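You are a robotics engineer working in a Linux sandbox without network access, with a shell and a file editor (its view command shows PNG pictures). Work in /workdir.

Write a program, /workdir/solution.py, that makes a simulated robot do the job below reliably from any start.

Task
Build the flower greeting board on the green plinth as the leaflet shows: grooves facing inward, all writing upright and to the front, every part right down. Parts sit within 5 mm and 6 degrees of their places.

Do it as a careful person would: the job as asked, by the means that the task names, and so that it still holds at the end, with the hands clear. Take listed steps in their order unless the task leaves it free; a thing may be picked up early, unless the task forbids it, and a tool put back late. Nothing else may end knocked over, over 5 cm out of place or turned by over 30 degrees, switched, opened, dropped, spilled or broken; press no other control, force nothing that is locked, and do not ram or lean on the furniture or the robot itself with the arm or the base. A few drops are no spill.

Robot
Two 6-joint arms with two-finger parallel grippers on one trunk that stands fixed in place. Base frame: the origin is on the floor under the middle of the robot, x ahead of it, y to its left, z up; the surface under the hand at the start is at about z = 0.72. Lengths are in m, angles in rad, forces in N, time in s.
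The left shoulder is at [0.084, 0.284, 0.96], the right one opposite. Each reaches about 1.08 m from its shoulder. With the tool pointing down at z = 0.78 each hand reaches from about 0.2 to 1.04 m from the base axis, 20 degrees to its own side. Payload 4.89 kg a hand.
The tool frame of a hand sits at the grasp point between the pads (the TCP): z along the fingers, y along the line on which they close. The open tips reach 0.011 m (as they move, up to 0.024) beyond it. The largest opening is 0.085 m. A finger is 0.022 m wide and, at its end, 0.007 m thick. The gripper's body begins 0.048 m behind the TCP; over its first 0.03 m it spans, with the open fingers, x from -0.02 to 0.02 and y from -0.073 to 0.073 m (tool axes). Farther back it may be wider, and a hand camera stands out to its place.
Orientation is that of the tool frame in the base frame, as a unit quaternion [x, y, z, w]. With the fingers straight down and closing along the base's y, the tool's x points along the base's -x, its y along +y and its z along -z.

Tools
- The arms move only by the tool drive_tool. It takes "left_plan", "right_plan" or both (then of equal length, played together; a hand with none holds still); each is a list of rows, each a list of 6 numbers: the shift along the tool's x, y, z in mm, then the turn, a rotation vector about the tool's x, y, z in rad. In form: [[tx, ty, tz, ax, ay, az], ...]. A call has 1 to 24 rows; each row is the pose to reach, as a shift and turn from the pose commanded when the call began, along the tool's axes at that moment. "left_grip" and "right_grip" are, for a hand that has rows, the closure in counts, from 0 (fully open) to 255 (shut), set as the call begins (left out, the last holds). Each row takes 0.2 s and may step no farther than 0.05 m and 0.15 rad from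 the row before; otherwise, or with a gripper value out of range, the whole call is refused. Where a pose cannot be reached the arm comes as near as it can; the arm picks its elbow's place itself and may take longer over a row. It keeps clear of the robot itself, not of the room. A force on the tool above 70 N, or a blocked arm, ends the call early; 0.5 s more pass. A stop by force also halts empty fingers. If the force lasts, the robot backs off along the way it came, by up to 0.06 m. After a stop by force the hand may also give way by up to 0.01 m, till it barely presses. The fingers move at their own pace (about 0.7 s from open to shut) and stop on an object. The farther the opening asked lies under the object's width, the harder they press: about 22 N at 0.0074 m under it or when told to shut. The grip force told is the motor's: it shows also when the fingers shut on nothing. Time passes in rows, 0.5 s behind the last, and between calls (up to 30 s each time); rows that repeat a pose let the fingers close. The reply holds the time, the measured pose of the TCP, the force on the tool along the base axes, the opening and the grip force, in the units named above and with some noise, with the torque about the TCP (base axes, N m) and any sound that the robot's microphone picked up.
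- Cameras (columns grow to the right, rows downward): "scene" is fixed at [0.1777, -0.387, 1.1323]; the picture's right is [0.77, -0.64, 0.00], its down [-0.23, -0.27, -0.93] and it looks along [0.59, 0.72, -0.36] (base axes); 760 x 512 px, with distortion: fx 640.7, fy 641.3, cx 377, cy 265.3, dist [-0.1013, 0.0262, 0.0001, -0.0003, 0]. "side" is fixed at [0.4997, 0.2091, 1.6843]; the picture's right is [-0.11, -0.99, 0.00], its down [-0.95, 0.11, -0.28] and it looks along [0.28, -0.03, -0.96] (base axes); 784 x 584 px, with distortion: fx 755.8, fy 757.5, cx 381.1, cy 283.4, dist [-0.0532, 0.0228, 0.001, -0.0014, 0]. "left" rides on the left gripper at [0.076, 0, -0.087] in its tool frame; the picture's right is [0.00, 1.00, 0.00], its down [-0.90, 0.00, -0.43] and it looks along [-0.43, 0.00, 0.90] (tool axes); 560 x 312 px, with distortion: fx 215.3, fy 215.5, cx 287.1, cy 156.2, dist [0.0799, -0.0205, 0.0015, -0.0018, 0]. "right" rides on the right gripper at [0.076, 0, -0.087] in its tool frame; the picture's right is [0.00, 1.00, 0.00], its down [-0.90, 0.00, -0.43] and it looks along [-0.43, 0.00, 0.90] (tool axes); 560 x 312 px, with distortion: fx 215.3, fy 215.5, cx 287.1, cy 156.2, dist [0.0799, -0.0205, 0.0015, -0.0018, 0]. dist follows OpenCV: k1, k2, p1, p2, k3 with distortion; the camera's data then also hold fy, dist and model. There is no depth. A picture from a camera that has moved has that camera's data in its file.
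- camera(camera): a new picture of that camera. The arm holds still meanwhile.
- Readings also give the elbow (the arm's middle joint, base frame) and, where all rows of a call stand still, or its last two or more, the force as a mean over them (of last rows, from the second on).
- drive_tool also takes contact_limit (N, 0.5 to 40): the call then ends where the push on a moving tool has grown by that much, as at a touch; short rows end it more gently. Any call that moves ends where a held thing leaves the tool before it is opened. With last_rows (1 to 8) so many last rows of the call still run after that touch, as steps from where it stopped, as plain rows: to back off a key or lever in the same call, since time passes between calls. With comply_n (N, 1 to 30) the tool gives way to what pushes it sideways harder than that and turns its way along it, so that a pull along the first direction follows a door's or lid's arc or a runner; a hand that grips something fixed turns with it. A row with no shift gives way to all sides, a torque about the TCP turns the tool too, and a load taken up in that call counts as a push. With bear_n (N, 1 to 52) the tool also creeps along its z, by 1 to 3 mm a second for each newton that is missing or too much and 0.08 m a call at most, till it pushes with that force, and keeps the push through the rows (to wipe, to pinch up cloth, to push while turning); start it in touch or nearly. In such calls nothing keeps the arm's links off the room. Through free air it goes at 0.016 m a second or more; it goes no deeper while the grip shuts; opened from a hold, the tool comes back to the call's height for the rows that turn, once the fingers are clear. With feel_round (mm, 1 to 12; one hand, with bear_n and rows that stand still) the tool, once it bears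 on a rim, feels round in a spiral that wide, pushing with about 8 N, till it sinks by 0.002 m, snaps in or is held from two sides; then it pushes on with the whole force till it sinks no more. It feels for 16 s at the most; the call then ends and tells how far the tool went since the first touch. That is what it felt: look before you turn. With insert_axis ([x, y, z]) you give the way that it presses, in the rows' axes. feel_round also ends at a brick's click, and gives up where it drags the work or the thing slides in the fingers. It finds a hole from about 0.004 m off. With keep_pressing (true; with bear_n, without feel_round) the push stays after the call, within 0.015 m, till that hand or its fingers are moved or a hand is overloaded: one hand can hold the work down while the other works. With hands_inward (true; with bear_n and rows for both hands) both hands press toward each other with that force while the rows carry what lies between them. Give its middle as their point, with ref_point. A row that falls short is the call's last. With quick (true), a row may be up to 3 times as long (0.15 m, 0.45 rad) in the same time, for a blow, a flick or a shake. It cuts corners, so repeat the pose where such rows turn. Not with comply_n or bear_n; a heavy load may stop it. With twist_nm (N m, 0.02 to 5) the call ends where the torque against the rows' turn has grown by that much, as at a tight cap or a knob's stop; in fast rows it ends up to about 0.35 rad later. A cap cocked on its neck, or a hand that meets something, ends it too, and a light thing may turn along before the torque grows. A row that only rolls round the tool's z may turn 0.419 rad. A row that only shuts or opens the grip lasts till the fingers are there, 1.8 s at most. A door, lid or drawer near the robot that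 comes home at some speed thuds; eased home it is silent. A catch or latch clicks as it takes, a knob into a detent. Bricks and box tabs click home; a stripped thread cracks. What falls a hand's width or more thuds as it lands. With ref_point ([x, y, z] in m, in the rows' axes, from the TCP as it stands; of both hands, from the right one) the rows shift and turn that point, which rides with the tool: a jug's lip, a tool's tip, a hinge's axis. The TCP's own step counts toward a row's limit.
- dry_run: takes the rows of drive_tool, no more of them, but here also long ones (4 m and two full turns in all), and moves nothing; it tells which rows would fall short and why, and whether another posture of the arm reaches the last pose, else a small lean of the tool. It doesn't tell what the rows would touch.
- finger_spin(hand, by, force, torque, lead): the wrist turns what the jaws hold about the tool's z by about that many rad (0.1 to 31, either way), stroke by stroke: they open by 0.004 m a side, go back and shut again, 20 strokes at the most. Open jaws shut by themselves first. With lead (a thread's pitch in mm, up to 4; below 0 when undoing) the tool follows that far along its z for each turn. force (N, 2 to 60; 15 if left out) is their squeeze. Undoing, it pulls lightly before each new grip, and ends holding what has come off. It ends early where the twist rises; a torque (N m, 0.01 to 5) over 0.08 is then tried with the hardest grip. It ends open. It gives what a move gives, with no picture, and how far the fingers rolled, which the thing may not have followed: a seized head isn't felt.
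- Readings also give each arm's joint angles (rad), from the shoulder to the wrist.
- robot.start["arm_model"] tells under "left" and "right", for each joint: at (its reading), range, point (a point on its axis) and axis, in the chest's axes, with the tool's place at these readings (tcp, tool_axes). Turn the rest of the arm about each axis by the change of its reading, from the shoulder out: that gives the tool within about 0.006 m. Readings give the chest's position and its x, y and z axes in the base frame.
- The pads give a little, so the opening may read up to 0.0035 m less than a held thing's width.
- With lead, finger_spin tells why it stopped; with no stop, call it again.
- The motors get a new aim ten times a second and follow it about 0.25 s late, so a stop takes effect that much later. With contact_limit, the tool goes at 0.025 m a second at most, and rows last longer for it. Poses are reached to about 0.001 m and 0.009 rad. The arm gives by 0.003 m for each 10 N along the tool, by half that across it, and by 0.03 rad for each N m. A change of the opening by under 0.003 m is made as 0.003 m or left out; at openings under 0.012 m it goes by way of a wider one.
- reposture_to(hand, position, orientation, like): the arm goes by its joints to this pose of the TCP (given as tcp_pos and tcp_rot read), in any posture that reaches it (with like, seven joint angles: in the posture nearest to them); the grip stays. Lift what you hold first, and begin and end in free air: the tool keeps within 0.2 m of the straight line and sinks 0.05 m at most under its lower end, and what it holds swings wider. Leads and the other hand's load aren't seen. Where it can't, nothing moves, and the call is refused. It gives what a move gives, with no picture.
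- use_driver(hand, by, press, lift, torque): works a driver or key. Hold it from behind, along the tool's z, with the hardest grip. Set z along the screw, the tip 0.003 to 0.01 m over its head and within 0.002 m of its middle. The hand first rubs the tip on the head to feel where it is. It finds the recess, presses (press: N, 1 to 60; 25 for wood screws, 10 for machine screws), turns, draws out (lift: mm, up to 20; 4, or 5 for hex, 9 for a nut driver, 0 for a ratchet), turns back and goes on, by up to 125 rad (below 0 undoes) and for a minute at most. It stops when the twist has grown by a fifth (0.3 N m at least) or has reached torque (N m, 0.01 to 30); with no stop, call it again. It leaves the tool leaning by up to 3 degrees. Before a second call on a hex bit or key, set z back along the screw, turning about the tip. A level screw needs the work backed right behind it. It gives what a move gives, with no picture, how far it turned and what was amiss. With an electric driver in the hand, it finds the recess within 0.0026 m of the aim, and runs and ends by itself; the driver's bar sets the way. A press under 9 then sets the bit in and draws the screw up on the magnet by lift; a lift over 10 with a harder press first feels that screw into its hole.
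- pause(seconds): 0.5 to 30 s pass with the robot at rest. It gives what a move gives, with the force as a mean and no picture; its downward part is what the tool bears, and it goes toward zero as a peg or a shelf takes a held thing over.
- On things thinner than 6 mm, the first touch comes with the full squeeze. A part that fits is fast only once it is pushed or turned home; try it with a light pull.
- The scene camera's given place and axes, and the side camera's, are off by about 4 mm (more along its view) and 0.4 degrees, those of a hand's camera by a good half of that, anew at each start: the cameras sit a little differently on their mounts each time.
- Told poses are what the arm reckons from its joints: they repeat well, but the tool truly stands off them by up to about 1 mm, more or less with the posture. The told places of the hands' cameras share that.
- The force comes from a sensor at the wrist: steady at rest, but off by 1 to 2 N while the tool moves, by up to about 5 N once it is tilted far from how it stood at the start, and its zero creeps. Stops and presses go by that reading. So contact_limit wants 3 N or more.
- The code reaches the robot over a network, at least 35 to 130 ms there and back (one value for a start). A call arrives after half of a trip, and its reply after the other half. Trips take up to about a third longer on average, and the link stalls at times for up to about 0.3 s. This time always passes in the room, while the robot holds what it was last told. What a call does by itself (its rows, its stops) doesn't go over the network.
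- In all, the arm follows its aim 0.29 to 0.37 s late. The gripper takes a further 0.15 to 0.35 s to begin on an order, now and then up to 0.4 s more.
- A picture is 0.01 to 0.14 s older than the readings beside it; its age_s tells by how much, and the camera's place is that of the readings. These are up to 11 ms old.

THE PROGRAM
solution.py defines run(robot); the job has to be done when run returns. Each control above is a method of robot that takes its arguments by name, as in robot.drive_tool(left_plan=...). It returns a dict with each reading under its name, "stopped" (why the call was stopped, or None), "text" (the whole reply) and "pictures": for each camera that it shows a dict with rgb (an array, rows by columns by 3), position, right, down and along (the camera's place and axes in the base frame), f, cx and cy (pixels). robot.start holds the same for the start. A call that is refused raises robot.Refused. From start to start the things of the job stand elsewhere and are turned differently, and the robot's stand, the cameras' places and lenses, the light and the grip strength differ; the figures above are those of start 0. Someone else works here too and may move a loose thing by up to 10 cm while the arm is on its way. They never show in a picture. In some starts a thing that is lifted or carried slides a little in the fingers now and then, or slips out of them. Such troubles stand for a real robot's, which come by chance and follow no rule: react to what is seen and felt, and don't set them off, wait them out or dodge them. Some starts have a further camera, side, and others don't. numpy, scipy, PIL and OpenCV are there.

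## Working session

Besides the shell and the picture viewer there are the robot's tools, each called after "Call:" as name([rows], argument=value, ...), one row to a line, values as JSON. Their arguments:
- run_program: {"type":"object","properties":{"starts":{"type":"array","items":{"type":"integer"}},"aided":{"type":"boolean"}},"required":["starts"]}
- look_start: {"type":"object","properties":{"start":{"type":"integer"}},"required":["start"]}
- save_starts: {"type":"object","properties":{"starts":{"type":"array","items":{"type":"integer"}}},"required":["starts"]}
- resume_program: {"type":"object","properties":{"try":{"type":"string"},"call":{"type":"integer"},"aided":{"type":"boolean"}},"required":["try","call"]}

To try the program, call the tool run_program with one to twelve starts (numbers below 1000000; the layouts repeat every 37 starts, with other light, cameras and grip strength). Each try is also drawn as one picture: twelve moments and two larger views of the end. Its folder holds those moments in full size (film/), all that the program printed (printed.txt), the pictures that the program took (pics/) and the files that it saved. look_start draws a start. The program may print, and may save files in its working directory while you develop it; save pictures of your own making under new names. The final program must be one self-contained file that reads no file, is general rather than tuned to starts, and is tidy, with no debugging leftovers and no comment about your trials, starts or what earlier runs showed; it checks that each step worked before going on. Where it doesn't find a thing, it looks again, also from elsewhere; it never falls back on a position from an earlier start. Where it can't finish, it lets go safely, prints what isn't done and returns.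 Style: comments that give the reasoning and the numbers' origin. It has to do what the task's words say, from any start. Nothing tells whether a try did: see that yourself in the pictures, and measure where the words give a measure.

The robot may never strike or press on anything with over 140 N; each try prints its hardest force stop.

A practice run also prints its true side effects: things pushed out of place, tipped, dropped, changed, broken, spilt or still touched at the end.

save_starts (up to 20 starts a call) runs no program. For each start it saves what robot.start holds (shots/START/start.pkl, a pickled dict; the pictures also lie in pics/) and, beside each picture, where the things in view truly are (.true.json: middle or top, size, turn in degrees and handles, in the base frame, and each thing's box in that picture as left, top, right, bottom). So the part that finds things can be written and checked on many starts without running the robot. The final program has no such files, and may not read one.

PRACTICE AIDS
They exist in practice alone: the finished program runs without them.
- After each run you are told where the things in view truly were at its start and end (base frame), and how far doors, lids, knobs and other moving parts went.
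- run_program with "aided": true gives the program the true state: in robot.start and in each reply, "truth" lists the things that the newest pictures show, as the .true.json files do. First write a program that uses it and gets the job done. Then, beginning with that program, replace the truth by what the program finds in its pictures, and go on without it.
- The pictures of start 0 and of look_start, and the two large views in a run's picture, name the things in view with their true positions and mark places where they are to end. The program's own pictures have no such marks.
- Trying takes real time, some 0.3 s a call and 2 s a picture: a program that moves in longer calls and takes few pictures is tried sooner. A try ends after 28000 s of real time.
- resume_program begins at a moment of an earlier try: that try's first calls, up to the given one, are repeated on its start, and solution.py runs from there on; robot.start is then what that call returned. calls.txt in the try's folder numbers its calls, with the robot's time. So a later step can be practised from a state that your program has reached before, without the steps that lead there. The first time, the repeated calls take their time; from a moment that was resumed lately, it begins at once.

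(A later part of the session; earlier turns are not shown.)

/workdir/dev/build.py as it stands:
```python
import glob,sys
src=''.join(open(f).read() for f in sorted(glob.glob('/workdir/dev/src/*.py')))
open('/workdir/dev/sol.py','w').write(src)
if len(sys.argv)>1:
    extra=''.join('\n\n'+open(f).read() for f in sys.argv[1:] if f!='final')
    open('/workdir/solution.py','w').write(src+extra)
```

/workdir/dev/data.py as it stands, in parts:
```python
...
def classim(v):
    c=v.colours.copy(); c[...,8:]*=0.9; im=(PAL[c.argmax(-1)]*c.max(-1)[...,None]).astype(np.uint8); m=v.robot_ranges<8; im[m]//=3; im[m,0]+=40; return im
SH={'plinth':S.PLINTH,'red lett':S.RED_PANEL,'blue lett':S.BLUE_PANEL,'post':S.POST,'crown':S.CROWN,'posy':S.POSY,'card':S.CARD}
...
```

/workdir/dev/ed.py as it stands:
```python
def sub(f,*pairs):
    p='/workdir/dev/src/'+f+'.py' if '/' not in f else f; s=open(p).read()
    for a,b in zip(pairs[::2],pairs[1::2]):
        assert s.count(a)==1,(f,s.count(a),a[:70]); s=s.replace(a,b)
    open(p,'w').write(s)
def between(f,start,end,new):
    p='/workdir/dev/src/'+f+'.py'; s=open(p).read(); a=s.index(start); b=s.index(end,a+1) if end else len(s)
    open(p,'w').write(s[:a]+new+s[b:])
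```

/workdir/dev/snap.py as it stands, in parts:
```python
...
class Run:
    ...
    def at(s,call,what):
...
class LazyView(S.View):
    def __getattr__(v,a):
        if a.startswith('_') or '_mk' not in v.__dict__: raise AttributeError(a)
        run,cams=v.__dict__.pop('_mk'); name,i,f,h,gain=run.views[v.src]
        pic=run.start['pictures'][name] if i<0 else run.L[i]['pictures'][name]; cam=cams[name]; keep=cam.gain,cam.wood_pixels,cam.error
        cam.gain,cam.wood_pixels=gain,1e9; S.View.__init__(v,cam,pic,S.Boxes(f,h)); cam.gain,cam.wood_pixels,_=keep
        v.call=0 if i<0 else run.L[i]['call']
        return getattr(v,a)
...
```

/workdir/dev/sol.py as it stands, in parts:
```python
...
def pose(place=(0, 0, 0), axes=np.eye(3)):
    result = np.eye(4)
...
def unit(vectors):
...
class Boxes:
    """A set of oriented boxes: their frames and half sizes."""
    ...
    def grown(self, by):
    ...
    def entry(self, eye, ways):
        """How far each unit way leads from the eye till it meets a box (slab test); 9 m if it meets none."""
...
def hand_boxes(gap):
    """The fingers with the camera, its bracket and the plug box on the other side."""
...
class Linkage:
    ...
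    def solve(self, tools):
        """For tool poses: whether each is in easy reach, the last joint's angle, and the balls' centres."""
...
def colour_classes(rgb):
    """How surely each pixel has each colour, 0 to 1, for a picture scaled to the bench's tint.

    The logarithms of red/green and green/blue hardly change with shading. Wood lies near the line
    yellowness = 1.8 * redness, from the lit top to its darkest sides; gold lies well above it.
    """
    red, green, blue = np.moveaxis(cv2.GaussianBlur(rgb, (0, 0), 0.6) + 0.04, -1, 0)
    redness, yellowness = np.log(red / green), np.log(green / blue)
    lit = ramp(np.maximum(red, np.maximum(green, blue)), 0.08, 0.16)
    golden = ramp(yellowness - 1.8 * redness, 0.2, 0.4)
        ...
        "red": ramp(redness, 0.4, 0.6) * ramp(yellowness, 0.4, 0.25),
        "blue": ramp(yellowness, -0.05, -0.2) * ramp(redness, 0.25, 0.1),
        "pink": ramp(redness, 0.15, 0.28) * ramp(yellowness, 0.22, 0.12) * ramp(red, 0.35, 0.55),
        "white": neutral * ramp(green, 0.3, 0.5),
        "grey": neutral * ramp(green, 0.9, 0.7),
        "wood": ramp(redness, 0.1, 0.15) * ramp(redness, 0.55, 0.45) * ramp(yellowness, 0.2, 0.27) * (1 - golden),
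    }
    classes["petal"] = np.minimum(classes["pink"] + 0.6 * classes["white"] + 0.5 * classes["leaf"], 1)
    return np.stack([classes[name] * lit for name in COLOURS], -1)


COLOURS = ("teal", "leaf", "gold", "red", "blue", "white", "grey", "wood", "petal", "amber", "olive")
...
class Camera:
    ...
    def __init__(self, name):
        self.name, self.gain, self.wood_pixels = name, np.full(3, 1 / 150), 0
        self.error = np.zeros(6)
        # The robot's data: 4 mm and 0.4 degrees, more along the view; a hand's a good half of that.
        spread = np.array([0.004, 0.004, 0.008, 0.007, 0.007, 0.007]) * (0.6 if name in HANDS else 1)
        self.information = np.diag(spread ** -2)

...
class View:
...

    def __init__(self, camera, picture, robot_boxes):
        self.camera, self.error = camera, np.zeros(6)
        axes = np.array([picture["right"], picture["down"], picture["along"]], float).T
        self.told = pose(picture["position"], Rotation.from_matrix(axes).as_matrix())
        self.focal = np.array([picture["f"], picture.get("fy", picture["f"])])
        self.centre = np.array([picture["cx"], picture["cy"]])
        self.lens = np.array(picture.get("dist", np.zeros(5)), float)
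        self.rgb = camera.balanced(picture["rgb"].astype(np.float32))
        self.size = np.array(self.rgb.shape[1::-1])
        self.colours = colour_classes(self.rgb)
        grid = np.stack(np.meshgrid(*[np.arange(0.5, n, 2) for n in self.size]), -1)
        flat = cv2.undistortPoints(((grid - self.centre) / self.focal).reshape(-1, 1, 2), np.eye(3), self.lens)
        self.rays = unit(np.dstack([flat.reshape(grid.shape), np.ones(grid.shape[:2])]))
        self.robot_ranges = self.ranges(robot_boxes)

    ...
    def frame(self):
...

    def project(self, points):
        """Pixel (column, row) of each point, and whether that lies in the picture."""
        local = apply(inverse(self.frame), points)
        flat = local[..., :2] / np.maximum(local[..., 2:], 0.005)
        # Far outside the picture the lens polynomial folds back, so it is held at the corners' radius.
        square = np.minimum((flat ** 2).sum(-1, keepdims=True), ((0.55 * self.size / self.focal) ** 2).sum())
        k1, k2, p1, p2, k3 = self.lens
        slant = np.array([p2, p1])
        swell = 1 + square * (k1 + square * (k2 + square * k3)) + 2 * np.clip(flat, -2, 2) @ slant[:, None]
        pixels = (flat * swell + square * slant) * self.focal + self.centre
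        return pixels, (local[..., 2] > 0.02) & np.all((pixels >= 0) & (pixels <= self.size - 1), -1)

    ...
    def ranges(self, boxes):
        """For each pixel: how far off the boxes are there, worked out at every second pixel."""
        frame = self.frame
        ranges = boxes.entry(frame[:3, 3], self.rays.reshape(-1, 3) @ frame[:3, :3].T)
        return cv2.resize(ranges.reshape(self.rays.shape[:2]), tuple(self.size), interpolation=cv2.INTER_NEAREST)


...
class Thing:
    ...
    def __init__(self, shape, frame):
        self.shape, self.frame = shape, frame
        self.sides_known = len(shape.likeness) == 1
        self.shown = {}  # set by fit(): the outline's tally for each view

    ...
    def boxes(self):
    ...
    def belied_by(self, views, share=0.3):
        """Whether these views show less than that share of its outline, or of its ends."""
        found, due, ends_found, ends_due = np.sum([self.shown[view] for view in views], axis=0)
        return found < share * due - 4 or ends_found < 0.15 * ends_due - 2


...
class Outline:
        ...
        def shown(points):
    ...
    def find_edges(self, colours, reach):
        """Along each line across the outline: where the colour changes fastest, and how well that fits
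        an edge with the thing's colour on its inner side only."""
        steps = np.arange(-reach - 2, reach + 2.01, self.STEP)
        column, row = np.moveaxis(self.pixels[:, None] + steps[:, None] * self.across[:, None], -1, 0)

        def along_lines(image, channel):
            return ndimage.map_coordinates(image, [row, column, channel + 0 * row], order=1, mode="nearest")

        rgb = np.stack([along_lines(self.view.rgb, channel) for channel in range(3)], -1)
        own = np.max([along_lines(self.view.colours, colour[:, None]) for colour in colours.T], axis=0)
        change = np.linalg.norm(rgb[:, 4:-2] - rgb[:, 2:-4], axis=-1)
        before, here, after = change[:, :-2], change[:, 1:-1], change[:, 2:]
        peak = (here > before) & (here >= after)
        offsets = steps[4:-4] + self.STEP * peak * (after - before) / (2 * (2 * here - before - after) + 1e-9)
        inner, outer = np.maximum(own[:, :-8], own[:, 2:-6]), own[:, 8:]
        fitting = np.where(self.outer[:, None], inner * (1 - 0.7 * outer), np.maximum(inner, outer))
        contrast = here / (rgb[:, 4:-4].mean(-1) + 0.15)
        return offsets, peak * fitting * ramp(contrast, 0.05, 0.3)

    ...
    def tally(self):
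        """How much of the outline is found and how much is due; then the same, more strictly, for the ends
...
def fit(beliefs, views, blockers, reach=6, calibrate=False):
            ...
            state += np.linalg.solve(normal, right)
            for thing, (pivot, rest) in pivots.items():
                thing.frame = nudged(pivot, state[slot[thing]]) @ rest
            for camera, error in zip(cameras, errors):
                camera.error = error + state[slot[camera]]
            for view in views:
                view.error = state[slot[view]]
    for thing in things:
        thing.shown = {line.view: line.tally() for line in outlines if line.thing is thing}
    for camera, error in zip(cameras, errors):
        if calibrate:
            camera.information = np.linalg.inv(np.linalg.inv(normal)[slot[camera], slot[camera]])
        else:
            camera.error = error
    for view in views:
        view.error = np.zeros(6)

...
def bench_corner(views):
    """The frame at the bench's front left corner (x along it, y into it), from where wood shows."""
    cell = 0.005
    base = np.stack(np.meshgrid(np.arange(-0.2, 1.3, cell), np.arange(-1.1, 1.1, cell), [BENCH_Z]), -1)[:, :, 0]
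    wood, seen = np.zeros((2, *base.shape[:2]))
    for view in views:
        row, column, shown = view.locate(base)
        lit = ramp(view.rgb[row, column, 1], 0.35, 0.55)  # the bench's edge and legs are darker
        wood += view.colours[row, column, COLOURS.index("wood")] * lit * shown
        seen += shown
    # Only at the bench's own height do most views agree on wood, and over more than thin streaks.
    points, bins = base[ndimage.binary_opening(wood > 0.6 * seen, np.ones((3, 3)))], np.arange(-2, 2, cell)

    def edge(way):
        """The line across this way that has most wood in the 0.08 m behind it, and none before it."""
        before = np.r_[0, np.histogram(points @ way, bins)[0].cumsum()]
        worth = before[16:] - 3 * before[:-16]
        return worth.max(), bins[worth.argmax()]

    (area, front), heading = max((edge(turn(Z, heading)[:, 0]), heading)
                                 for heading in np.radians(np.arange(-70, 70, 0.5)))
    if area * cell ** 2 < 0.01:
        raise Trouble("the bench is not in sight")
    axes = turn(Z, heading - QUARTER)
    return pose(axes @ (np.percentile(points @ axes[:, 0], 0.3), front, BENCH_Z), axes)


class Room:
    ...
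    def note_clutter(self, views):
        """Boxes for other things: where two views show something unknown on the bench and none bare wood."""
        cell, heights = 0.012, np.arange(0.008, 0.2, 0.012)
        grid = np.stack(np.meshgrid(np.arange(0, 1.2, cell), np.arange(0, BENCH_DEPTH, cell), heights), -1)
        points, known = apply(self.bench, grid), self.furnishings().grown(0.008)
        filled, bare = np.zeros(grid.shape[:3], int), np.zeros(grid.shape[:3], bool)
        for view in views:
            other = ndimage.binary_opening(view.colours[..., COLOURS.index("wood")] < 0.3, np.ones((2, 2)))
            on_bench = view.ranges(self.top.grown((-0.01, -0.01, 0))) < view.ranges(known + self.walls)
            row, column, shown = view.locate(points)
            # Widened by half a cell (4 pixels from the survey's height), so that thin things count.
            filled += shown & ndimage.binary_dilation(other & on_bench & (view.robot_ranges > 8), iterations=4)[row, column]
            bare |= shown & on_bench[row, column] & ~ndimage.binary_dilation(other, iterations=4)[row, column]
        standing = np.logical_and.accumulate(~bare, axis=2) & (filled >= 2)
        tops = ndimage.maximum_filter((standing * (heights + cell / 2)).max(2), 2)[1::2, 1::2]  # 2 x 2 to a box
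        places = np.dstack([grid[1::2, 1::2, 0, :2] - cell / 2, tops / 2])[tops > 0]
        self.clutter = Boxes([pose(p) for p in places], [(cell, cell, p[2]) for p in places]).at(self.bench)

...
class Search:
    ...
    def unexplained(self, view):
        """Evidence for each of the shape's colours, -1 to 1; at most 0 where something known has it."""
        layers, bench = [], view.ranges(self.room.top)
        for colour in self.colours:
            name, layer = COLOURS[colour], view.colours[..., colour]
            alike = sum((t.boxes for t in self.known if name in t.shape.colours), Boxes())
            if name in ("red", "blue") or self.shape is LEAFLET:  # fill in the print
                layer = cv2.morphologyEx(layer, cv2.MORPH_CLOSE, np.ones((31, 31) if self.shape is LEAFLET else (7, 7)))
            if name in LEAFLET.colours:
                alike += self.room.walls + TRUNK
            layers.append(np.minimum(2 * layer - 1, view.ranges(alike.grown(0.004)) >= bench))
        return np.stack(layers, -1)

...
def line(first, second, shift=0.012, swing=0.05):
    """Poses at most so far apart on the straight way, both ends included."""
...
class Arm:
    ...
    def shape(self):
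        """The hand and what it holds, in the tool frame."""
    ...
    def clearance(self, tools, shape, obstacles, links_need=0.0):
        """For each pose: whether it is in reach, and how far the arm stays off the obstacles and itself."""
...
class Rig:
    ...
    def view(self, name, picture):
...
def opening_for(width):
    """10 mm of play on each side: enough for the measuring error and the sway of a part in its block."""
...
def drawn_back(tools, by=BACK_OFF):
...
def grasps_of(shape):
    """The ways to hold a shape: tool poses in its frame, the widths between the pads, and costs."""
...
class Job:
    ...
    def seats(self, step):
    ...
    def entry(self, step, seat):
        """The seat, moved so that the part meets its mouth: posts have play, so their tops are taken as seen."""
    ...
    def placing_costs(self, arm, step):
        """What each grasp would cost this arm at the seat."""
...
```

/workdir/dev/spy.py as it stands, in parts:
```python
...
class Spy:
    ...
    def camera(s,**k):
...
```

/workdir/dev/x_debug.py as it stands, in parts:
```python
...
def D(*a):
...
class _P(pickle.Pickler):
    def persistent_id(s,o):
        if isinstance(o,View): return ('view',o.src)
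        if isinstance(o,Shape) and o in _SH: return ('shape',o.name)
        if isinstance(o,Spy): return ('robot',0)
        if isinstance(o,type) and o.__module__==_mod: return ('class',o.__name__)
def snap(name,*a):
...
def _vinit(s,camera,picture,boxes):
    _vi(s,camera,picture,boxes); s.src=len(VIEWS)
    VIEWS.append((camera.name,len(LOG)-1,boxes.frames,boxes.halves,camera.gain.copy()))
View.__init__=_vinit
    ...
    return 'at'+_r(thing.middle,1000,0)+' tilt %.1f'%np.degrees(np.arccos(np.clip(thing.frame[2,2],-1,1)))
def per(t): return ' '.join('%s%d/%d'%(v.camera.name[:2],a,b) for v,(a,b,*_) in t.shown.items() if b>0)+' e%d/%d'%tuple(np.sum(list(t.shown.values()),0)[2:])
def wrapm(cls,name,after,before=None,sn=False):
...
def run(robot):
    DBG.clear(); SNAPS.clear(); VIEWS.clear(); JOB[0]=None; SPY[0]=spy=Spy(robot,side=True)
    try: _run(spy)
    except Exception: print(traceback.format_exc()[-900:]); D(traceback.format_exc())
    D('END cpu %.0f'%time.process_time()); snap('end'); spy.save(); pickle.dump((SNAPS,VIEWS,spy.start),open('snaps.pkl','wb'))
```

View /workdir/runs/013_start23/film.png

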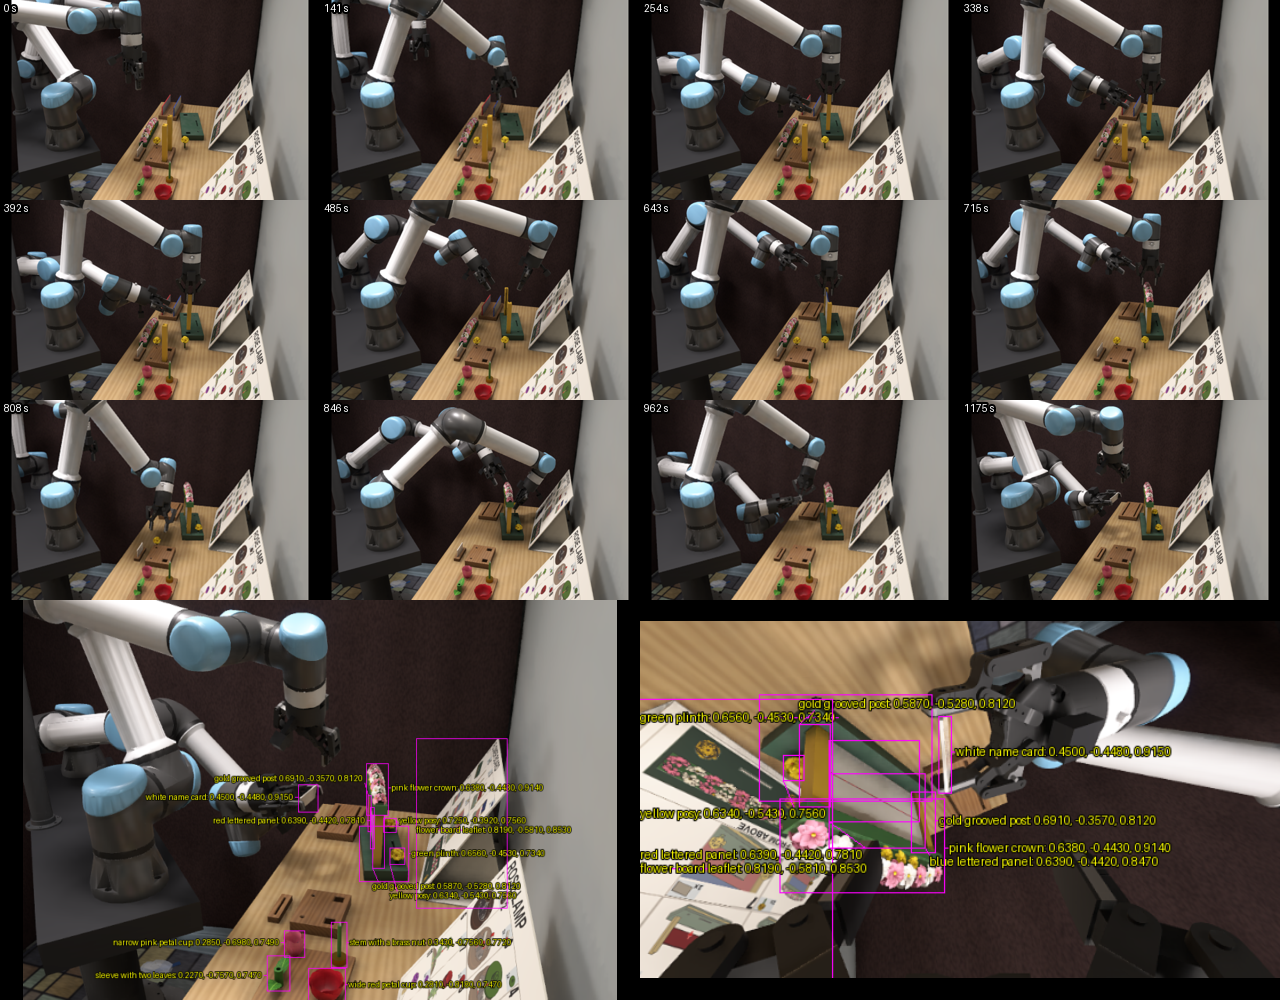

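```bash
cd /workdir/dev; cat > /tmp/e1.py <<'EOF'
from ed import *
sub('30_view',
'''    """How surely each pixel has each colour, 0 to 1, for a picture scaled to the bench's tint.''',
'''    """How surely each pixel has each colour, 0 to 255, for a picture scaled to the bench's tint.''',
'''    return np.stack([classes[name] * lit for name in COLOURS], -1)''',
'''    return np.stack([(255 * classes[name] * lit).astype(np.uint8) for name in COLOURS], -1)''',
'''        self.error = np.zeros(6)
        # The robot's''','''        self.error, self.rays = np.zeros(6), None
        # The robot's''',
'''    def __init__(self, camera, picture, robot_boxes):
        self.camera, self.error = camera, np.zeros(6)
''','''    NUMBERS = itertools.count()

    def __init__(self, camera, picture, robot_boxes):
        self.camera, self.error, self.name = camera, np.zeros(6), (camera.name, next(self.NUMBERS))
''',
'''        grid = np.stack(np.meshgrid(*[np.arange(0.5, n, 2) for n in self.size]), -1)
        flat = cv2.undistortPoints(((grid - self.centre) / self.focal).reshape(-1, 1, 2), np.eye(3), self.lens)
        self.rays = unit(np.dstack([flat.reshape(grid.shape), np.ones(grid.shape[:2])]))
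''','''        if camera.rays is None:
            grid = np.stack(np.meshgrid(*[np.arange(0.5, n, 2) for n in self.size]), -1)
            flat = cv2.undistortPoints(((grid - self.centre) / self.focal).reshape(-1, 1, 2), np.eye(3), self.lens)
            camera.rays = unit(np.dstack([flat.reshape(grid.shape), np.ones(grid.shape[:2])]))
''',
'''    def project(self, points):''','''    def layer(self, colour):
        """How surely each pixel has the named colour, 0 to 1."""
        return self.colours[..., COLOURS.index(colour)] / np.float32(255)

    def project(self, points):''',
'''        frame = self.frame
        ranges = boxes.entry(frame[:3, 3], self.rays.reshape(-1, 3) @ frame[:3, :3].T)
        return cv2.resize(ranges.reshape(self.rays.shape[:2]), tuple(self.size), interpolation=cv2.INTER_NEAREST)''',
'''        frame, rays = self.frame, self.camera.rays
        ranges = boxes.entry(frame[:3, 3], rays.reshape(-1, 3) @ frame[:3, :3].T).astype(np.float32)
        return cv2.resize(ranges.reshape(rays.shape[:2]), tuple(self.size), interpolation=cv2.INTER_NEAREST)''')
sub('50_fit',
'''[row, column, channel + 0 * row], order=1, mode="nearest")''','''[row, column, channel + 0 * row], float, order=1, mode="nearest")''',
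'''for colour in colours.T], axis=0)''','''for colour in colours.T], axis=0) / 255''',
'''{line.view: line.tally()''','''{line.view.name: line.tally()''')
sub('40_shapes','self.shown[view] for view','self.shown[view.name] for view',
"the outline's tally for each view","the outline's tally under each view's name")
sub('60_room',
'view.colours[row, column, COLOURS.index("wood")]','view.layer("wood")[row, column]',
'view.colours[..., COLOURS.index("wood")] < 0.3','view.layer("wood") < 0.3',
'''        for colour in self.colours:
            name, layer = COLOURS[colour], view.colours[..., colour]
            alike = sum(''','''        for name in (COLOURS[colour] for colour in self.colours):
            layer, alike = view.layer(name), sum(''')
sub('/workdir/dev/x_debug.py',
"(v.camera.name[:2],a,b)","((v[0] if isinstance(v,tuple) else v.camera.name)[:2],a,b)",
"boxes.halves,camera.gain.copy()))","boxes.halves,camera.gain.copy(),s.name))",
"        if isinstance(o,Spy): return ('robot',0)","        if isinstance(o,Spy): return ('robot',0)\n        if isinstance(o,np.ndarray) and o.ndim==3 and o.shape[2]==3 and o.shape[0]>100: return ('robot',1)",
"D('END cpu %.0f'%time.process_time())","D('END cpu %.0f'%time.process_time(),'rss',__import__('resource').getrusage(0).ru_maxrss//1000)")
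sub('/workdir/dev/snap.py',
"name,i,f,h,gain=run.views[v.src]","name,i,f,h,gain,*nm=run.views[v.src]",
"cam.gain,cam.wood_pixels=gain,1e9;","cam.gain,cam.wood_pixels=gain,1e9; cam.rays=getattr(cam,'rays',None);",
"        v.call=0 if","        if nm: v.name=nm[0]\n        v.call=0 if")
sub('/workdir/dev/data.py',"c=v.colours.copy();","c=v.colours/255.;")
EOF
python /tmp/e1.py 2>&1 || PYTHONPATH=. python /tmp/e1.py; python build.py
grep -v "^ .*recognise\|sides\|found" ../runs/013_start23/debug.txt | cut -c1-200 | sed -n 1,200p | awk 'NR<28 || NR>60'
```

```text
Traceback (most recent call last):
  File "/tmp/e1.py", line 1, in <module>
    from ed import *
ModuleNotFoundError: No module named 'ed'
  30   66s  overview 12
  30   66s survey [('leaf', '0.83'), ('leaf', '0.74'), ('plin', '0.87'), ('crow', '0.80'), ('red ', '0.86'), ('blue', '0.87'), ('post', '0.83'), ('post', '0.84'), ('name', '0.70'), ('posy', '0.73'), (
  58  155s calibrated [('right', '[0.2 -0.9 -1.6 -3.4 0.9 2.1]'), ('left', '[0.7 -1.1 2.4 -3.5 2.8 1.7]')] 0.94 err[-0.0 0.9 0.0] yaw -0.4 tilt 0.0/0
  58  155s STEP left post
  72  182s  closed right gap 18.1 tcp [-0 0 165] z [0.00 0.00 -1.00] look /74 ri82/83 sc38/38 ri47/49 si23/25 e0/0 err[-0.1 -0.4 1.1] yaw -0.0 tilt 0.4/0
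  80  223s  gauge 0.89 ri43/45 sc51/52 si25/25 le75/75 e0/0 slid [1 0 0 2 -6 94] err[0.6 0.4 0.6] yaw 5.9 tilt 0.7/1 | pl 0.93 e73/75
  85  225s  gauge 0.79 ri43/44 sc53/53 si22/22 le53/76 e0/0 slid [-1 1 -0 0 0 -81] err[-0.5 0.1 0.3] yaw 0.8 tilt 0.2/0 | pl 0.93 e73/75
  90  228s  gauge 0.88 ri43/45 sc52/52 si21/21 le71/75 e0/0 slid [1 -0 0 0 2 89] err[1.1 1.3 1.3] yaw 5.4 tilt 0.5/1 | pl 0.93 e70/72
  95  230s  gauge 0.86 ri43/44 sc52/53 si22/22 le68/76 e0/0 slid [-0 -0 0 3 7 43] err[1.0 0.7 0.6] yaw 8.2 tilt 0.4/0 | pl 0.92 e71/74
  97  236s   felt 6 short [0.5 -0.0 5.7] F [0.5, 0.8, 0.5]
 102  238s  gauge 0.79 ri41/44 sc53/53 si21/21 le53/77 e0/0 slid [-1 0 -0 -1 -8 -73] err[0.0 -0.2 0.8] yaw 4.2 tilt 0.5/0 | pl 0.93 e69/71
 107  240s  gauge 0.87 ri42/44 sc52/53 si22/22 le71/76 e0/0 slid [1 -1 0 -1 0 80] err[1.5 0.9 0.2] yaw 9.2 tilt 0.3/0 | pl 0.92 e71/75
 112  242s  gauge 0.78 ri43/45 sc52/52 si21/21 le50/77 e0/0 slid [-1 1 -0 0 -1 -77] err[0.7 0.4 1.0] yaw 4.3 tilt 0.5/0 | pl 0.93 e72/75
 117  245s  gauge 0.88 ri43/46 sc53/53 si21/22 le71/75 e0/0 slid [1 -0 1 3 1 82] err[1.0 0.9 1.2] yaw 9.1 tilt 0.4/1 | pl 0.92 e71/75
 119  250s   felt 6 short [0.6 -0.1 6.3] F [0.3, 0.2, 0.3]
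 124  252s  gauge 0.78 ri40/43 sc51/51 si19/20 le53/76 e0/0 slid [-1 0 -0 -3 1 -96] err[0.5 -0.0 1.1] yaw 3.0 tilt 0.4/0 | pl 0.92 e69/72
 129  254s  gauge 0.80 ri42/44 sc52/52 si20/20 le55/75 e0/0 slid [-0 0 -0 2 -3 -62] err[0.1 0.0 0.8] yaw -0.0 tilt 0.2/0 | pl 0.93 e69/71
 134  257s  gauge 0.90 ri42/45 sc52/52 si22/22 le75/75 e0/0 slid [1 -0 -0 -2 7 51] err[0.7 1.1 1.0] yaw 3.0 tilt 0.6/0 | pl 0.92 e69/73
 139  259s  gauge 0.89 ri40/42 sc52/52 si22/22 le75/76 e0/0 slid [-0 0 0 2 3 40] err[0.9 1.3 1.2] yaw 5.2 tilt 0.4/0 | pl 0.93 e70/72
 141  264s   felt 6 short [0.2 -0.5 5.1] F [0.9, 0.4, 0.7]
 146  267s  gauge 0.86 ri41/44 sc52/52 si20/21 le69/76 e0/0 slid [1 -1 -0 -2 -6 67] err[1.0 0.4 1.0] yaw 9.3 tilt 0.5/1 | pl 0.92 e70/71
 151  269s  gauge 0.78 ri42/44 sc53/53 si18/20 le53/76 e0/0 slid [-1 0 -0 -0 -3 -78] err[0.8 -0.2 0.5] yaw 4.8 tilt 0.3/0 | pl 0.92 e72/74
 156  271s  gauge 0.85 ri41/45 sc51/53 si22/22 le68/75 e0/0 slid [1 0 0 5 -1 80] err[1.5 1.3 0.4] yaw 9.4 tilt 0.1/0 | pl 0.92 e70/72
 161  274s  gauge 0.79 ri41/44 sc52/52 si19/20 le54/76 e0/0 slid [-1 0 -0 -2 2 -79] err[0.4 0.4 0.2] yaw 5.0 tilt 0.1/0 | pl 0.93 e68/72
 163  279s   felt 6 short [-1.1 0.4 4.5] F [-0.1, 0.8, 0.5]
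 168  281s  gauge 0.82 ri42/44 sc53/53 si22/22 le60/76 e0/0 slid [0 -0 0 2 2 32] err[0.9 1.2 0.6] yaw 6.2 tilt 0.2/0 | pl 0.92 e70/72
 170  287s   felt 6 short [0.3 -1.3 4.9] F [0.9, 0.7, 0.1]
 330  470s  sits True 0.75 ri46/47 sc36/36 si0/0 le55/81 e0/0 [0.1 -0.5 -0.9 -2.8 1.8 6.8] [0.64 -0.01 0.00 -0.28]
 330  470s DONE right post err[-0.3 0.7 -0.4] yaw 0.0 tilt 0.2/0 cpu 177
 330  470s STEP red panel
 339  484s  posts ['[-100.4 20.1]', '[100.1 19.8]'] ['err[-0.4 0.8 0.5] ya', 'err[0.4 0.8 0.6] yaw'] pl 0.92
 359  527s  closed right gap 4.8 tcp [-27 0 58] z [-0.26 0.00 -0.97] look 5 sc20/22 ri70/71 le39/39 si10/10 e89/94 err[-0.0 1.1 -0.3] yaw 0.1 tilt 0.2/0
 368  541s  gauge 0.81 ri21/21 sc23/23 si35/35 le77/94 e12/33 slid [1 0 1 0 2 1] err[0.5 1.1 0.9] yaw 0.4 tilt 0.3/0 | pl 0.89 e57/63
 378  562s  sits True 0.82 ri62/66 sc2/3 si7/7 le38/38 e0/0 [0.0 -1.6 0.0 -16.3 2.3 -0.7] [0.00 -0.23 0.00 -0.29]
 378  562s DONE red panel err[1.2 0.1 0.0] yaw -0.4 tilt 0.9/0 cpu 184
 378  562s STEP blue panel
 388  578s  posts ['[-100.8 20.0]', '[99.8 20.2]'] ['err[-0.0 0.9 0.5] ya', 'err[0.4 0.9 0.5] yaw'] pl 0.89
 405  613s  closed right gap 4.8 tcp [-0 0 58] z [0.00 0.00 -1.00] look 72/75 sc19/20 ri94/94 le7/7 si9/9 e79/84 err[-0.2 0.7 0.5] yaw 0.0 tilt 0.5/0
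 414  626s  gauge 0.83 ri30/30 sc26/27 si44/44 le87/104 e22/30 slid [-0 1 0 3 -1 0] err[-0.3 0.9 0.8] yaw 0.5 tilt 0.4/0 | pl 0.90 e38/41
 423  643s  sits True 0.86 ri87/88 sc11/16 si31/38 le68/68 e0/0 [-0.1 0.6 0.3 5.9 -0.6 -0.4] [0.00 -0.25 0.00 -0.20]
 423  643s DONE blue panel err[-0.2 0.6 0.3] yaw 0.5 tilt 0.3/0 cpu 191
 423  643s STEP crown
 432  656s  posts ['[-100.8 19.9]', '[99.9 20.2]'] ['err[-0.1 0.6 0.5] ya', 'err[0.2 0.8 0.5] yaw'] pl 0.91
 448  688s  closed right gap 31.8 tcp [0 -0 40] z [-0.00 0.00 -1.00] look 7 sc64/78 ri93/98 le79/93 si73/80 e43/57 err[-0.7 0.7 -1.4] yaw 0.1 tilt 1.3/0
 457  701s  gauge 0.82 ri17/29 sc45/46 si68/80 le139/155 e29/37 slid [0 1 1 -7 -1 2] err[0.1 1.7 -0.3] yaw -0.2 tilt 0.1/0 | pl 0.79 e15/15
 466  715s  sits True 0.85 ri86/99 sc69/72 si87/97 le166/194 e30/42 [-0.2 -0.1 0.3 -17.1 0.7 0.8] None
 466  715s DONE crown err[0.9 1.5 -0.8] yaw -0.4 tilt 1.0/0 cpu 198
 466  715s STEP left posy
 479  741s  closed right gap 34.8 tcp [7 3 56] z [-0.46 -0.19 -0.87] look /47 sc24/29 ri41/46 le15/16 si18/18 e0/0 err[0.3 0.1 0.0] yaw -15.7 tilt 1.0/0
 488  753s  gauge 0.63 ri40/47 sc15/22 si0/0 e0/0 slid [-1 1 1 26 -7 -12] err[0.0 0.7 0.3] yaw -16.5 tilt 1.5/1 | pl 0.80 e38/42
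 497  766s  sits True 0.61 ri30/36 sc19/25 e0/0 [-0.1 -0.2 1.6 3.3 -2.0 -0.1] None
 497  766s DONE left posy err[0.5 1.3 1.1] yaw 50.6 tilt 0.2/0 cpu 204
 497  766s STEP right posy
 516  814s  closed right gap 34.0 tcp [-2 4 50] z [0.19 -0.46 -0.87] look /47 ri41/48 ri31/34 sc19/25 ri39/47 e0/0 err[-0.0 -0.0 0.1] yaw 176.7 tilt 0.2/0
 526  836s  gauge 0.63 ri33/45 sc3/4 si5/5 le15/16 e0/0 slid [1 -2 2 -21 -6 6] err[-0.5 1.7 1.0] yaw 176.5 tilt 1.0/1 | pl 0.80 e55/77
 528  842s   felt 6 short [0.2 0.1 8.6] F [-1.5, 0.3, 0.3]
 533  844s  gauge 0.65 ri35/44 sc4/4 si5/5 le12/14 e0/0 slid [-0 3 -1 43 15 -21] err[0.4 1.0 0.8] yaw 174.9 tilt 2.7/2 | pl 0.84 e61/77
 538  846s  gauge 0.62 ri36/46 sc0/4 si4/4 le14/15 e0/0 slid [-1 -0 0 20 22 -4] err[0.2 0.5 0.8] yaw 174.7 tilt 1.8/1 | pl 0.84 e58/79
 541  854s   felt 10 short [0.1 0.0 4.2] F [-1.6, 0.3, 0.3]
 547  858s  sits True 0.62 ri28/38 sc17/22 le17/19 e0/0 [0.0 0.4 0.9 -0.7 -1.8 -0.0] None
 547  858s DONE right posy err[0.5 0.5 0.4] yaw 17.6 tilt 0.1/0 cpu 210
 547  858s STEP name card
 568  918s  closed right gap 3.0 tcp [4 0 44] z [-0.26 0.00 -0.97] look 2 ri47/47 ri28/32 sc20/20 ri44/48 e16/34 err[0.5 -0.2 -0.3] yaw -179.8 tilt 0.4/0
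 575  929s  gauge 0.51 ri7/19 le29/45 le28/45 e0/0 slid [0 3 1 48 -6 -4] err[-1.2 1.3 0.7] yaw 179.7 tilt 39.6/39 | pl 0.85 e61/78
 578  938s  closed left gap 64.0 tcp [0 3 18] z [0.00 -0.87 0.50] look ri7/19 le29/45 le28/45 e0/0 err[-1.9 1.6 0.9] yaw 179.4 tilt 39.3/39
 580  943s  handed right -> left
 586  950s  gauge 0.53 le23/23 ri13/30 ri14/26 e0/0 slid [0 -2 2 17 25 16] err[0.4 1.2 2.2] yaw -178.7 tilt 41.1/39 | pl 0.85 e61/78
 589  962s  closed right gap 3.3 tcp [-3 0 37] z [0.26 0.00 -0.97] look le23/23 ri13/30 ri14/26 e0/0 err[0.8 1.0 1.9] yaw -179.0 tilt 40.8/39
 591  966s  handed left -> right
 597  974s  gauge 0.73 ri19/19 le25/31 le26/30 e0/0 slid [0 -0 -1 1 -24 -13] err[0.2 0.7 0.2] yaw 178.8 tilt 51.8/52 | pl 0.85 e61/78
 604  987s  gauge 0.78 ri19/19 le40/44 le16/16 e4/11 slid [0 0 0 0 -1 10] err[0.5 0.2 -0.2] yaw 179.6 tilt 22.6/22 | pl 0.85 e61/78
 607  998s  closed left gap 64.0 tcp [0 3 29] z [0.00 -0.87 0.50] look ri19/19 le40/44 le16/16 e4/11 err[-0.2 0.5 -0.6] yaw 179.4 tilt 22.9/22
 609 1002s  handed right -> left
 609 1002s  ! attempt no hold suits the name card
 611 1008s STEP name card
 617 1017s  gauge 0.75 le17/25 ri29/30 ri29/29 e0/0 slid [1 -1 0 -11 8 3] err[-0.4 0.7 0.6] yaw 179.9 tilt 22.2/22 | pl 0.85 e61/78
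 621 1028s  closed right gap 3.0 tcp [-4 0 44] z [0.26 0.00 -0.97] look le17/25 ri29/30 ri29/29 e0/0 err[-1.0 -0.2 0.2] yaw 179.9 tilt 22.4/22
 623 1033s  handed left -> right
 629 1040s  gauge 0.79 ri18/19 le42/44 le22/24 e5/11 slid [1 0 0 3 -1 -2] err[-0.0 -0.6 0.7] yaw 179.7 tilt 22.6/22 | pl 0.85 e61/78
 635 1048s  gauge 0.76 ri16/19 le42/44 le19/23 e6/12 slid [0 0 0 6 5 -4] err[0.2 0.3 0.8] yaw 179.6 tilt 22.8/22 | pl 0.85 e61/78
 638 1057s  closed left gap 63.6 tcp [0 4 31] z [0.00 -1.00 0.00] look ri16/19 le42/44 le19/23 e6/12 err[-0.5 1.0 1.0] yaw 179.6 tilt 22.7/22
 640 1062s  handed right -> left
 646 1071s  gauge 0.67 le21/36 ri31/31 ri19/23 e2/4 slid [1 -1 1 -9 -7 2] err[-0.5 -0.4 0.9] yaw 179.7 tilt 22.4/23 | pl 0.85 e61/78
 652 1082s  gauge 0.67 le22/36 ri30/30 ri25/34 e3/7 slid [0 -0 -1 -1 5 5] err[0.2 -0.2 0.0] yaw -179.9 tilt 22.2/23 | pl 0.85 e61/78
 655 1093s  closed right gap 3.0 tcp [3 0 37] z [-0.26 0.00 -0.97] look le22/36 ri30/30 ri25/34 e3/7 err[-0.1 -0.4 -0.6] yaw -180.0 tilt 22.1/23
 657 1097s  handed left -> right
 657 1097s  ! attempt no hold suits the name card
 659 1103s STEP name card
 665 1110s  gauge 0.75 ri10/12 le42/43 le10/13 e6/19 slid [0 0 0 3 0 -10] err[0.4 0.5 0.1] yaw 179.4 tilt 22.1/22 | pl 0.85 e61/78
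 668 1120s  closed left gap 63.6 tcp [0 4 30] z [0.00 -0.97 0.26] look ri10/12 le42/43 le10/13 e6/19 err[-0.6 1.4 -0.3] yaw 178.9 tilt 22.1/22
 670 1125s  handed right -> left
 676 1133s  gauge 0.67 le22/26 ri16/26 ri30/34 e2/4 slid [1 -1 1 -6 -8 18] err[-0.3 0.5 0.6] yaw 180.0 tilt 21.9/22 | pl 0.85 e61/78
 679 1143s  closed right gap 3.0 tcp [-3 0 37] z [0.26 0.00 -0.97] look le22/26 ri16/26 ri30/34 e2/4 err[-0.2 0.1 0.9] yaw -179.9 tilt 21.8/22
 681 1148s  handed left -> right
 687 1154s  gauge 0.76 ri17/19 le38/43 le16/16 e2/11 slid [0 -0 -1 -10 -6 -5] err[0.0 -0.3 -0.0] yaw 179.6 tilt 21.3/22 | pl 0.85 e61/78
 690 1164s  closed left gap 64.0 tcp [0 3 18] z [0.00 -0.87 0.50] look ri17/19 le38/43 le16/16 e2/11 err[-0.6 -0.4 -0.2] yaw 179.8 tilt 21.4/22
 692 1169s  handed right -> left
 692 1169s  ! attempt no hold suits the name card
 694 1175s  ! set_down there is no room to put the name card down
 694 1175s  ! set_down there is no room to put the name card down
 694 1175s  ! set_down there is no room to put the name card down
 694 1175s  ! set_down there is no room to put the name card down
 694 1175s  ! set_down there is no room to put the name card down
 694 1175s  ! set_down there is no room to put the name card down
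 694 1175s END cpu 237
```

```bash
cd /workdir/dev; cat > t_why.py <<'EOF'
from snap import *
def why(job,step,arm,lift=None):
    tools,widths,own=S.grasps_of(step.part.shape); T=(job.seats(step)[:,None]@tools); W=np.broadcast_to(widths,T.shape[:2]).ravel(); T=T.reshape(-1,4,4)
    room=job.room; lift=step.depth+S.HOVER
    leaf=sum((t.boxes for t in room.things if t.shape is S.LEAFLET),S.Boxes()); board=sum((t.boxes for t in room.things if t.shape is not S.LEAFLET and t is not step.part),S.Boxes())
    groups=dict(leaf=leaf.grown((.002,.002,0)),board=board.grown((.002,.002,0)),clut=room.clutter,wall=room.walls+room.top)
    rows=[]
    for i in np.flatnonzero(T[:,2,2]<0.05):
        w=W[i]; o=S.opening_for(w); res={}; g=[]
        for gap,back,up in ((w,0,0),(o,0,0),(o,.05,0),(w,0,lift)):
            p=S.pose(up*S.Z)@S.drawn_back(T[i:i+1],back); g.append(arm.linkage.solve(p)[0][0])
            if not res or res['board'][0]>-0.004:
              for k,b in groups.items(): res.setdefault(k,[]).append(arm.clearance(p,S.hand_boxes(gap),b,0.01)[1][0])
        if min(res['board'])>-0.003: rows.append((i,w,np.degrees(np.arccos(-T[i,2,2])),g,res))
    for i,w,t,g,res in rows[:40]:
        loc=np.linalg.inv(job.plinth.frame)@T[i]
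        print(i,'w%d'%(w*1e3),'tilt%d'%t,'z',loc[:3,2].round(2),'x',loc[:3,0].round(1),'p',(loc[:3,3]*1e3).round(),''.join('+-'[not x] for x in g),{k:round(min(v)*1e3) for k,v in res.items()})
if __name__=='__main__':
    R=Run(sys.argv[1]); job,args=R.at(int(sys.argv[2]),'attempt'); step=args[0]; print(step.name)
    B=np.linalg.inv(job.room.bench)
    print('plinth',job.plinth.frame[:3,3],(B@job.plinth.frame)[:3,3],[ (B@t.frame)[:3,3] for t in job.room.things if t.shape is S.LEAFLET])
    for arm in job.rig.arms[1:]: print(arm.name); why(job,step,arm)
EOF
python t_why.py 013_start23 547
```

```text
name card
plinth [ 0.66 -0.45  0.72] [ 0.3   0.23 -0.  ] [array([0.28, 0.34, 0.  ]), array([0.96, 0.34, 0.  ])]
right
0 w64 tilt89 z [-0.  1. -0.] x [ 0. -0.  1.] p [  0. -34.  49.] ---- {'leaf': -100, 'board': 1, 'clut': 30, 'wall': -116}
21 w64 tilt44 z [ 0.    0.71 -0.71] x [0.  0.7 0.7] p [  0. -33.  52.] ++++ {'leaf': -40, 'board': 3, 'clut': 30, 'wall': 18}
22 w64 tilt59 z [ 0.    0.87 -0.5 ] x [-0.   0.5  0.9] p [  0. -33.  51.] ++++ {'leaf': -59, 'board': 4, 'clut': 30, 'wall': -32}
23 w64 tilt74 z [-0.    0.97 -0.26] x [0.  0.3 1. ] p [ -0. -34.  50.] ++-+ {'leaf': -72, 'board': 6, 'clut': 30, 'wall': -82}
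24 w64 tilt89 z [-0.  1. -0.] x [-0.  0. -1.] p [  0. -34.  49.] ---- {'leaf': -100, 'board': 1, 'clut': 30, 'wall': -116}
43 w64 tilt14 z [-0.    0.26 -0.97] x [-0.  -1.  -0.3] p [ -0. -31.  53.] ++++ {'leaf': 20, 'board': -2, 'clut': 30, 'wall': 30}
44 w64 tilt29 z [ 0.    0.5  -0.87] x [ 0.  -0.9 -0.5] p [  0. -32.  52.] ---- {'leaf': -11, 'board': 3, 'clut': 30, 'wall': 30}
45 w64 tilt44 z [ 0.    0.71 -0.71] x [-0.  -0.7 -0.7] p [  0. -33.  52.] ---- {'leaf': -40, 'board': 3, 'clut': 30, 'wall': 18}
46 w64 tilt59 z [ 0.    0.87 -0.5 ] x [ 0.  -0.5 -0.9] p [  0. -33.  51.] ---- {'leaf': -59, 'board': 4, 'clut': 30, 'wall': -32}
47 w64 tilt74 z [-0.    0.97 -0.26] x [-0.  -0.3 -1. ] p [ -0. -34.  50.] ---- {'leaf': -72, 'board': 6, 'clut': 30, 'wall': -82}
48 w64 tilt89 z [-0.  1. -0.] x [ 0. -0.  1.] p [  0. -41.  49.] ---- {'leaf': -100, 'board': 2, 'clut': 30, 'wall': -122}
68 w64 tilt29 z [ 0.    0.5  -0.87] x [-0.   0.9  0.5] p [  0. -35.  58.] ++++ {'leaf': 30, 'board': -2, 'clut': 30, 'wall': 30}
69 w64 tilt44 z [ 0.    0.71 -0.71] x [0.  0.7 0.7] p [  0. -38.  57.] ++++ {'leaf': -42, 'board': 8, 'clut': 30, 'wall': 13}
70 w64 tilt59 z [ 0.    0.87 -0.5 ] x [-0.   0.5  0.9] p [  0. -39.  54.] ++++ {'leaf': -56, 'board': 8, 'clut': 30, 'wall': -38}
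71 w64 tilt74 z [-0.    0.97 -0.26] x [0.  0.3 1. ] p [  0. -40.  52.] ---- {'leaf': -74, 'board': 9, 'clut': 30, 'wall': -89}
72 w64 tilt89 z [-0.  1. -0.] x [-0.  0. -1.] p [  0. -41.  49.] ---- {'leaf': -100, 'board': 2, 'clut': 30, 'wall': -122}
91 w64 tilt14 z [-0.    0.26 -0.97] x [-0.  -1.  -0.3] p [  0. -33.  59.] ++++ {'leaf': 22, 'board': -1, 'clut': 30, 'wall': 30}
92 w64 tilt29 z [ 0.    0.5  -0.87] x [ 0.  -0.9 -0.5] p [  0. -35.  58.] ---- {'leaf': -11, 'board': 9, 'clut': 30, 'wall': 30}
93 w64 tilt44 z [ 0.    0.71 -0.71] x [-0.  -0.7 -0.7] p [  0. -38.  57.] ---- {'leaf': -42, 'board': 8, 'clut': 30, 'wall': 13}
94 w64 tilt59 z [ 0.    0.87 -0.5 ] x [ 0.  -0.5 -0.9] p [  0. -39.  54.] ---- {'leaf': -56, 'board': 8, 'clut': 30, 'wall': -38}
95 w64 tilt74 z [-0.    0.97 -0.26] x [-0.  -0.3 -1. ] p [  0. -40.  52.] ---- {'leaf': -74, 'board': 9, 'clut': 30, 'wall': -89}
96 w64 tilt89 z [-0.  1. -0.] x [ 0. -0.  1.] p [  0. -47.  49.] ---- {'leaf': -100, 'board': 3, 'clut': 30, 'wall': -128}
116 w64 tilt29 z [ 0.    0.5  -0.87] x [-0.   0.9  0.5] p [ -0. -38.  63.] ++++ {'leaf': 30, 'board': 1, 'clut': 30, 'wall': 30}
117 w64 tilt44 z [ 0.    0.71 -0.71] x [0.  0.7 0.7] p [ -0. -42.  61.] ++++ {'leaf': -44, 'board': 13, 'clut': 30, 'wall': 9}
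118 w64 tilt59 z [ 0.    0.87 -0.5 ] x [-0.   0.5  0.9] p [ -0. -44.  57.] ++-+ {'leaf': -57, 'board': 11, 'clut': 30, 'wall': -43}
119 w64 tilt74 z [-0.    0.97 -0.26] x [0.  0.3 1. ] p [ -0. -46.  53.] ---- {'leaf': -74, 'board': 3, 'clut': 30, 'wall': -94}
120 w64 tilt89 z [-0.  1. -0.] x [-0.  0. -1.] p [  0. -47.  49.] ---- {'leaf': -100, 'board': 3, 'clut': 30, 'wall': -128}
139 w64 tilt14 z [-0.    0.26 -0.97] x [-0.  -1.  -0.3] p [  0. -34.  65.] ++++ {'leaf': 23, 'board': 1, 'clut': 30, 'wall': 30}
140 w64 tilt29 z [ 0.    0.5  -0.87] x [ 0.  -0.9 -0.5] p [ -0. -38.  63.] ---- {'leaf': -11, 'board': 15, 'clut': 30, 'wall': 30}
141 w64 tilt44 z [ 0.    0.71 -0.71] x [-0.  -0.7 -0.7] p [ -0. -42.  61.] ---- {'leaf': -44, 'board': 13, 'clut': 30, 'wall': 9}
142 w64 tilt59 z [ 0.    0.87 -0.5 ] x [ 0.  -0.5 -0.9] p [ -0. -44.  57.] ---- {'leaf': -57, 'board': 11, 'clut': 30, 'wall': -43}
143 w64 tilt74 z [-0.    0.97 -0.26] x [-0.  -0.3 -1. ] p [ -0. -46.  53.] ---- {'leaf': -74, 'board': 3, 'clut': 30, 'wall': -94}
144 w64 tilt89 z [-0.  1. -0.] x [ 0. -0.  1.] p [  0. -34.  38.] ---- {'leaf': -105, 'board': -1, 'clut': 30, 'wall': -116}
168 w64 tilt89 z [-0.  1. -0.] x [-0.  0. -1.] p [  0. -34.  38.] ---- {'leaf': -105, 'board': -1, 'clut': 30, 'wall': -116}
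192 w64 tilt89 z [-0.  1. -0.] x [ 0. -0.  1.] p [  0. -41.  38.] ---- {'leaf': -105, 'board': -1, 'clut': 30, 'wall': -122}
212 w64 tilt29 z [ 0.    0.5  -0.87] x [-0.   0.9  0.5] p [ -0. -35.  47.] ++++ {'leaf': 27, 'board': -2, 'clut': 30, 'wall': 26}
213 w64 tilt44 z [ 0.    0.71 -0.71] x [0.  0.7 0.7] p [ -0. -38.  46.] ++++ {'leaf': -47, 'board': -3, 'clut': 30, 'wall': 13}
215 w64 tilt74 z [-0.    0.97 -0.26] x [0.  0.3 1. ] p [  0. -40.  41.] ---- {'leaf': -81, 'board': -2, 'clut': 30, 'wall': -89}
216 w64 tilt89 z [-0.  1. -0.] x [-0.  0. -1.] p [  0. -41.  38.] ---- {'leaf': -105, 'board': -1, 'clut': 30, 'wall': -122}
235 w64 tilt14 z [-0.    0.26 -0.97] x [-0.  -1.  -0.3] p [  0. -33.  48.] ++++ {'leaf': 16, 'board': -1, 'clut': 30, 'wall': 28}
```

```bash
cd /workdir/dev; grep -n "STEP left posy" ../runs/013_start29/debug.txt | head -2; awk '/STEP left posy/{f=1} f' ../runs/013_start29/debug.txt | cut -c1-170 | head -14; cat >> t_why.py <<'EOF'
EOF
c=$(grep "STEP left posy" ../runs/013_start29/debug.txt | head -1 | awk '{print $1}'); python - <<EOF
from t_why import *
R=Run('013_start29'); job,args=R.at($c,'attempt'); step=args[0]
B=np.linalg.inv(job.room.bench)
print('plinth',job.plinth.frame[:3,3],(B@job.plinth.frame)[:3,3],job.plinth.frame[:3,0],[ (B@t.frame)[:3,3] for t in job.room.things if t.shape is S.LEAFLET],job.room.bench[:3,0])
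print('seat',job.seats(step)[0][:3,3],'part',step.part.middle)
for arm in job.rig.arms:
    c=job.placing_costs(arm,step); print(arm.name,np.isfinite(c).sum(),np.sort(c.ravel())[:5])
    tools,w,own=S.grasps_of(step.part.shape); T=job.seats(step)[:,None]@tools
    for s,i in np.argwhere(np.isfinite(c))[:12]:
        loc=np.linalg.inv(job.plinth.frame)@T[s,i]; print(s,i,w[i],own[i],'z',loc[:3,2].round(2),'x',loc[:3,0].round(1),(loc[:3,3]*1e3).round(),c[s,i].round(2))
EOF
```

```text
64: 351  680s STEP left posy
78: 404  809s STEP left posy
 351  680s STEP left posy
 359  701s  recognise posy True 0.75 ri40/47 le28/37 le37/39 e0/0 err[-1.1 -1.8 0.3] yaw -156.5 tilt 0.2/0
 359  701s  found posy True 3 err[-1.1 -1.8 0.3] yaw -156.5 tilt 0.2/0
 366  716s  closed left gap 34.0 tcp [2 -1 51] z [-0.24 0.10 -0.97] look 7/39 sc24/28 ri9/15 le20/29 si12/13 e0/0 err[-0.8 -1.8 1.1] yaw -156.3 tilt 0.2/0
 374  734s  gauge 0.67 le15/18 ri18/21 ri19/23 e0/0 slid [1 -3 -1 -84 -42 -12] err[0.5 -0.3 -1.1] yaw -160.9 tilt 31.1/37 | pl 0.81 e20/20
 378  747s  closed right gap 35.6 tcp [3 8 40] z [-0.37 -0.89 0.26] look le15/18 ri18/21 ri19/23 e0/0 err[0.3 -0.4 -1.5] yaw -161.0 tilt 31.2/37
 380  751s  handed left -> right
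 387  767s  gauge 0.69 ri43/53 le18/19 le14/22 e0/0 slid [-2 4 1 81 45 4] err[-0.1 -1.2 -0.1] yaw -159.5 tilt 36.4/37 | pl 0.81 e20/20
 390  777s  closed left gap 34.0 tcp [-0 -0 58] z [0.00 -0.00 -1.00] look ri43/53 le18/19 le14/22 e0/0 err[-0.2 -0.9 -0.6] yaw -159.5 tilt 36.2/37
 392  782s  handed right -> left
 398  791s  gauge 0.68 le16/24 ri27/29 ri22/26 e0/0 slid [-0 1 -0 5 -16 12] err[0.2 -0.6 0.0] yaw -159.5 tilt 36.3/37 | pl 0.81 e20/20
 402  805s  closed right gap 35.6 tcp [3 8 40] z [-0.37 -0.89 0.26] look le16/24 ri27/29 ri22/26 e0/0 err[0.2 -0.5 -0.5] yaw -159.6 tilt 36.4/37
 404  809s  handed left -> right
 404  809s  ! attempt no hold suits the left posy
plinth [0.8  0.32 0.72] [ 0.27  0.25 -0.  ] [-0.1   0.99 -0.  ] [array([0.95, 0.34, 0.  ]), array([0.23, 0.33, 0.  ])] [ 0. -1.  0.]
seat [0.83 0.24 0.73] part [0.83 0.11 0.75]
left 0 [inf inf inf inf inf]
right 0 [inf inf inf inf inf]
```

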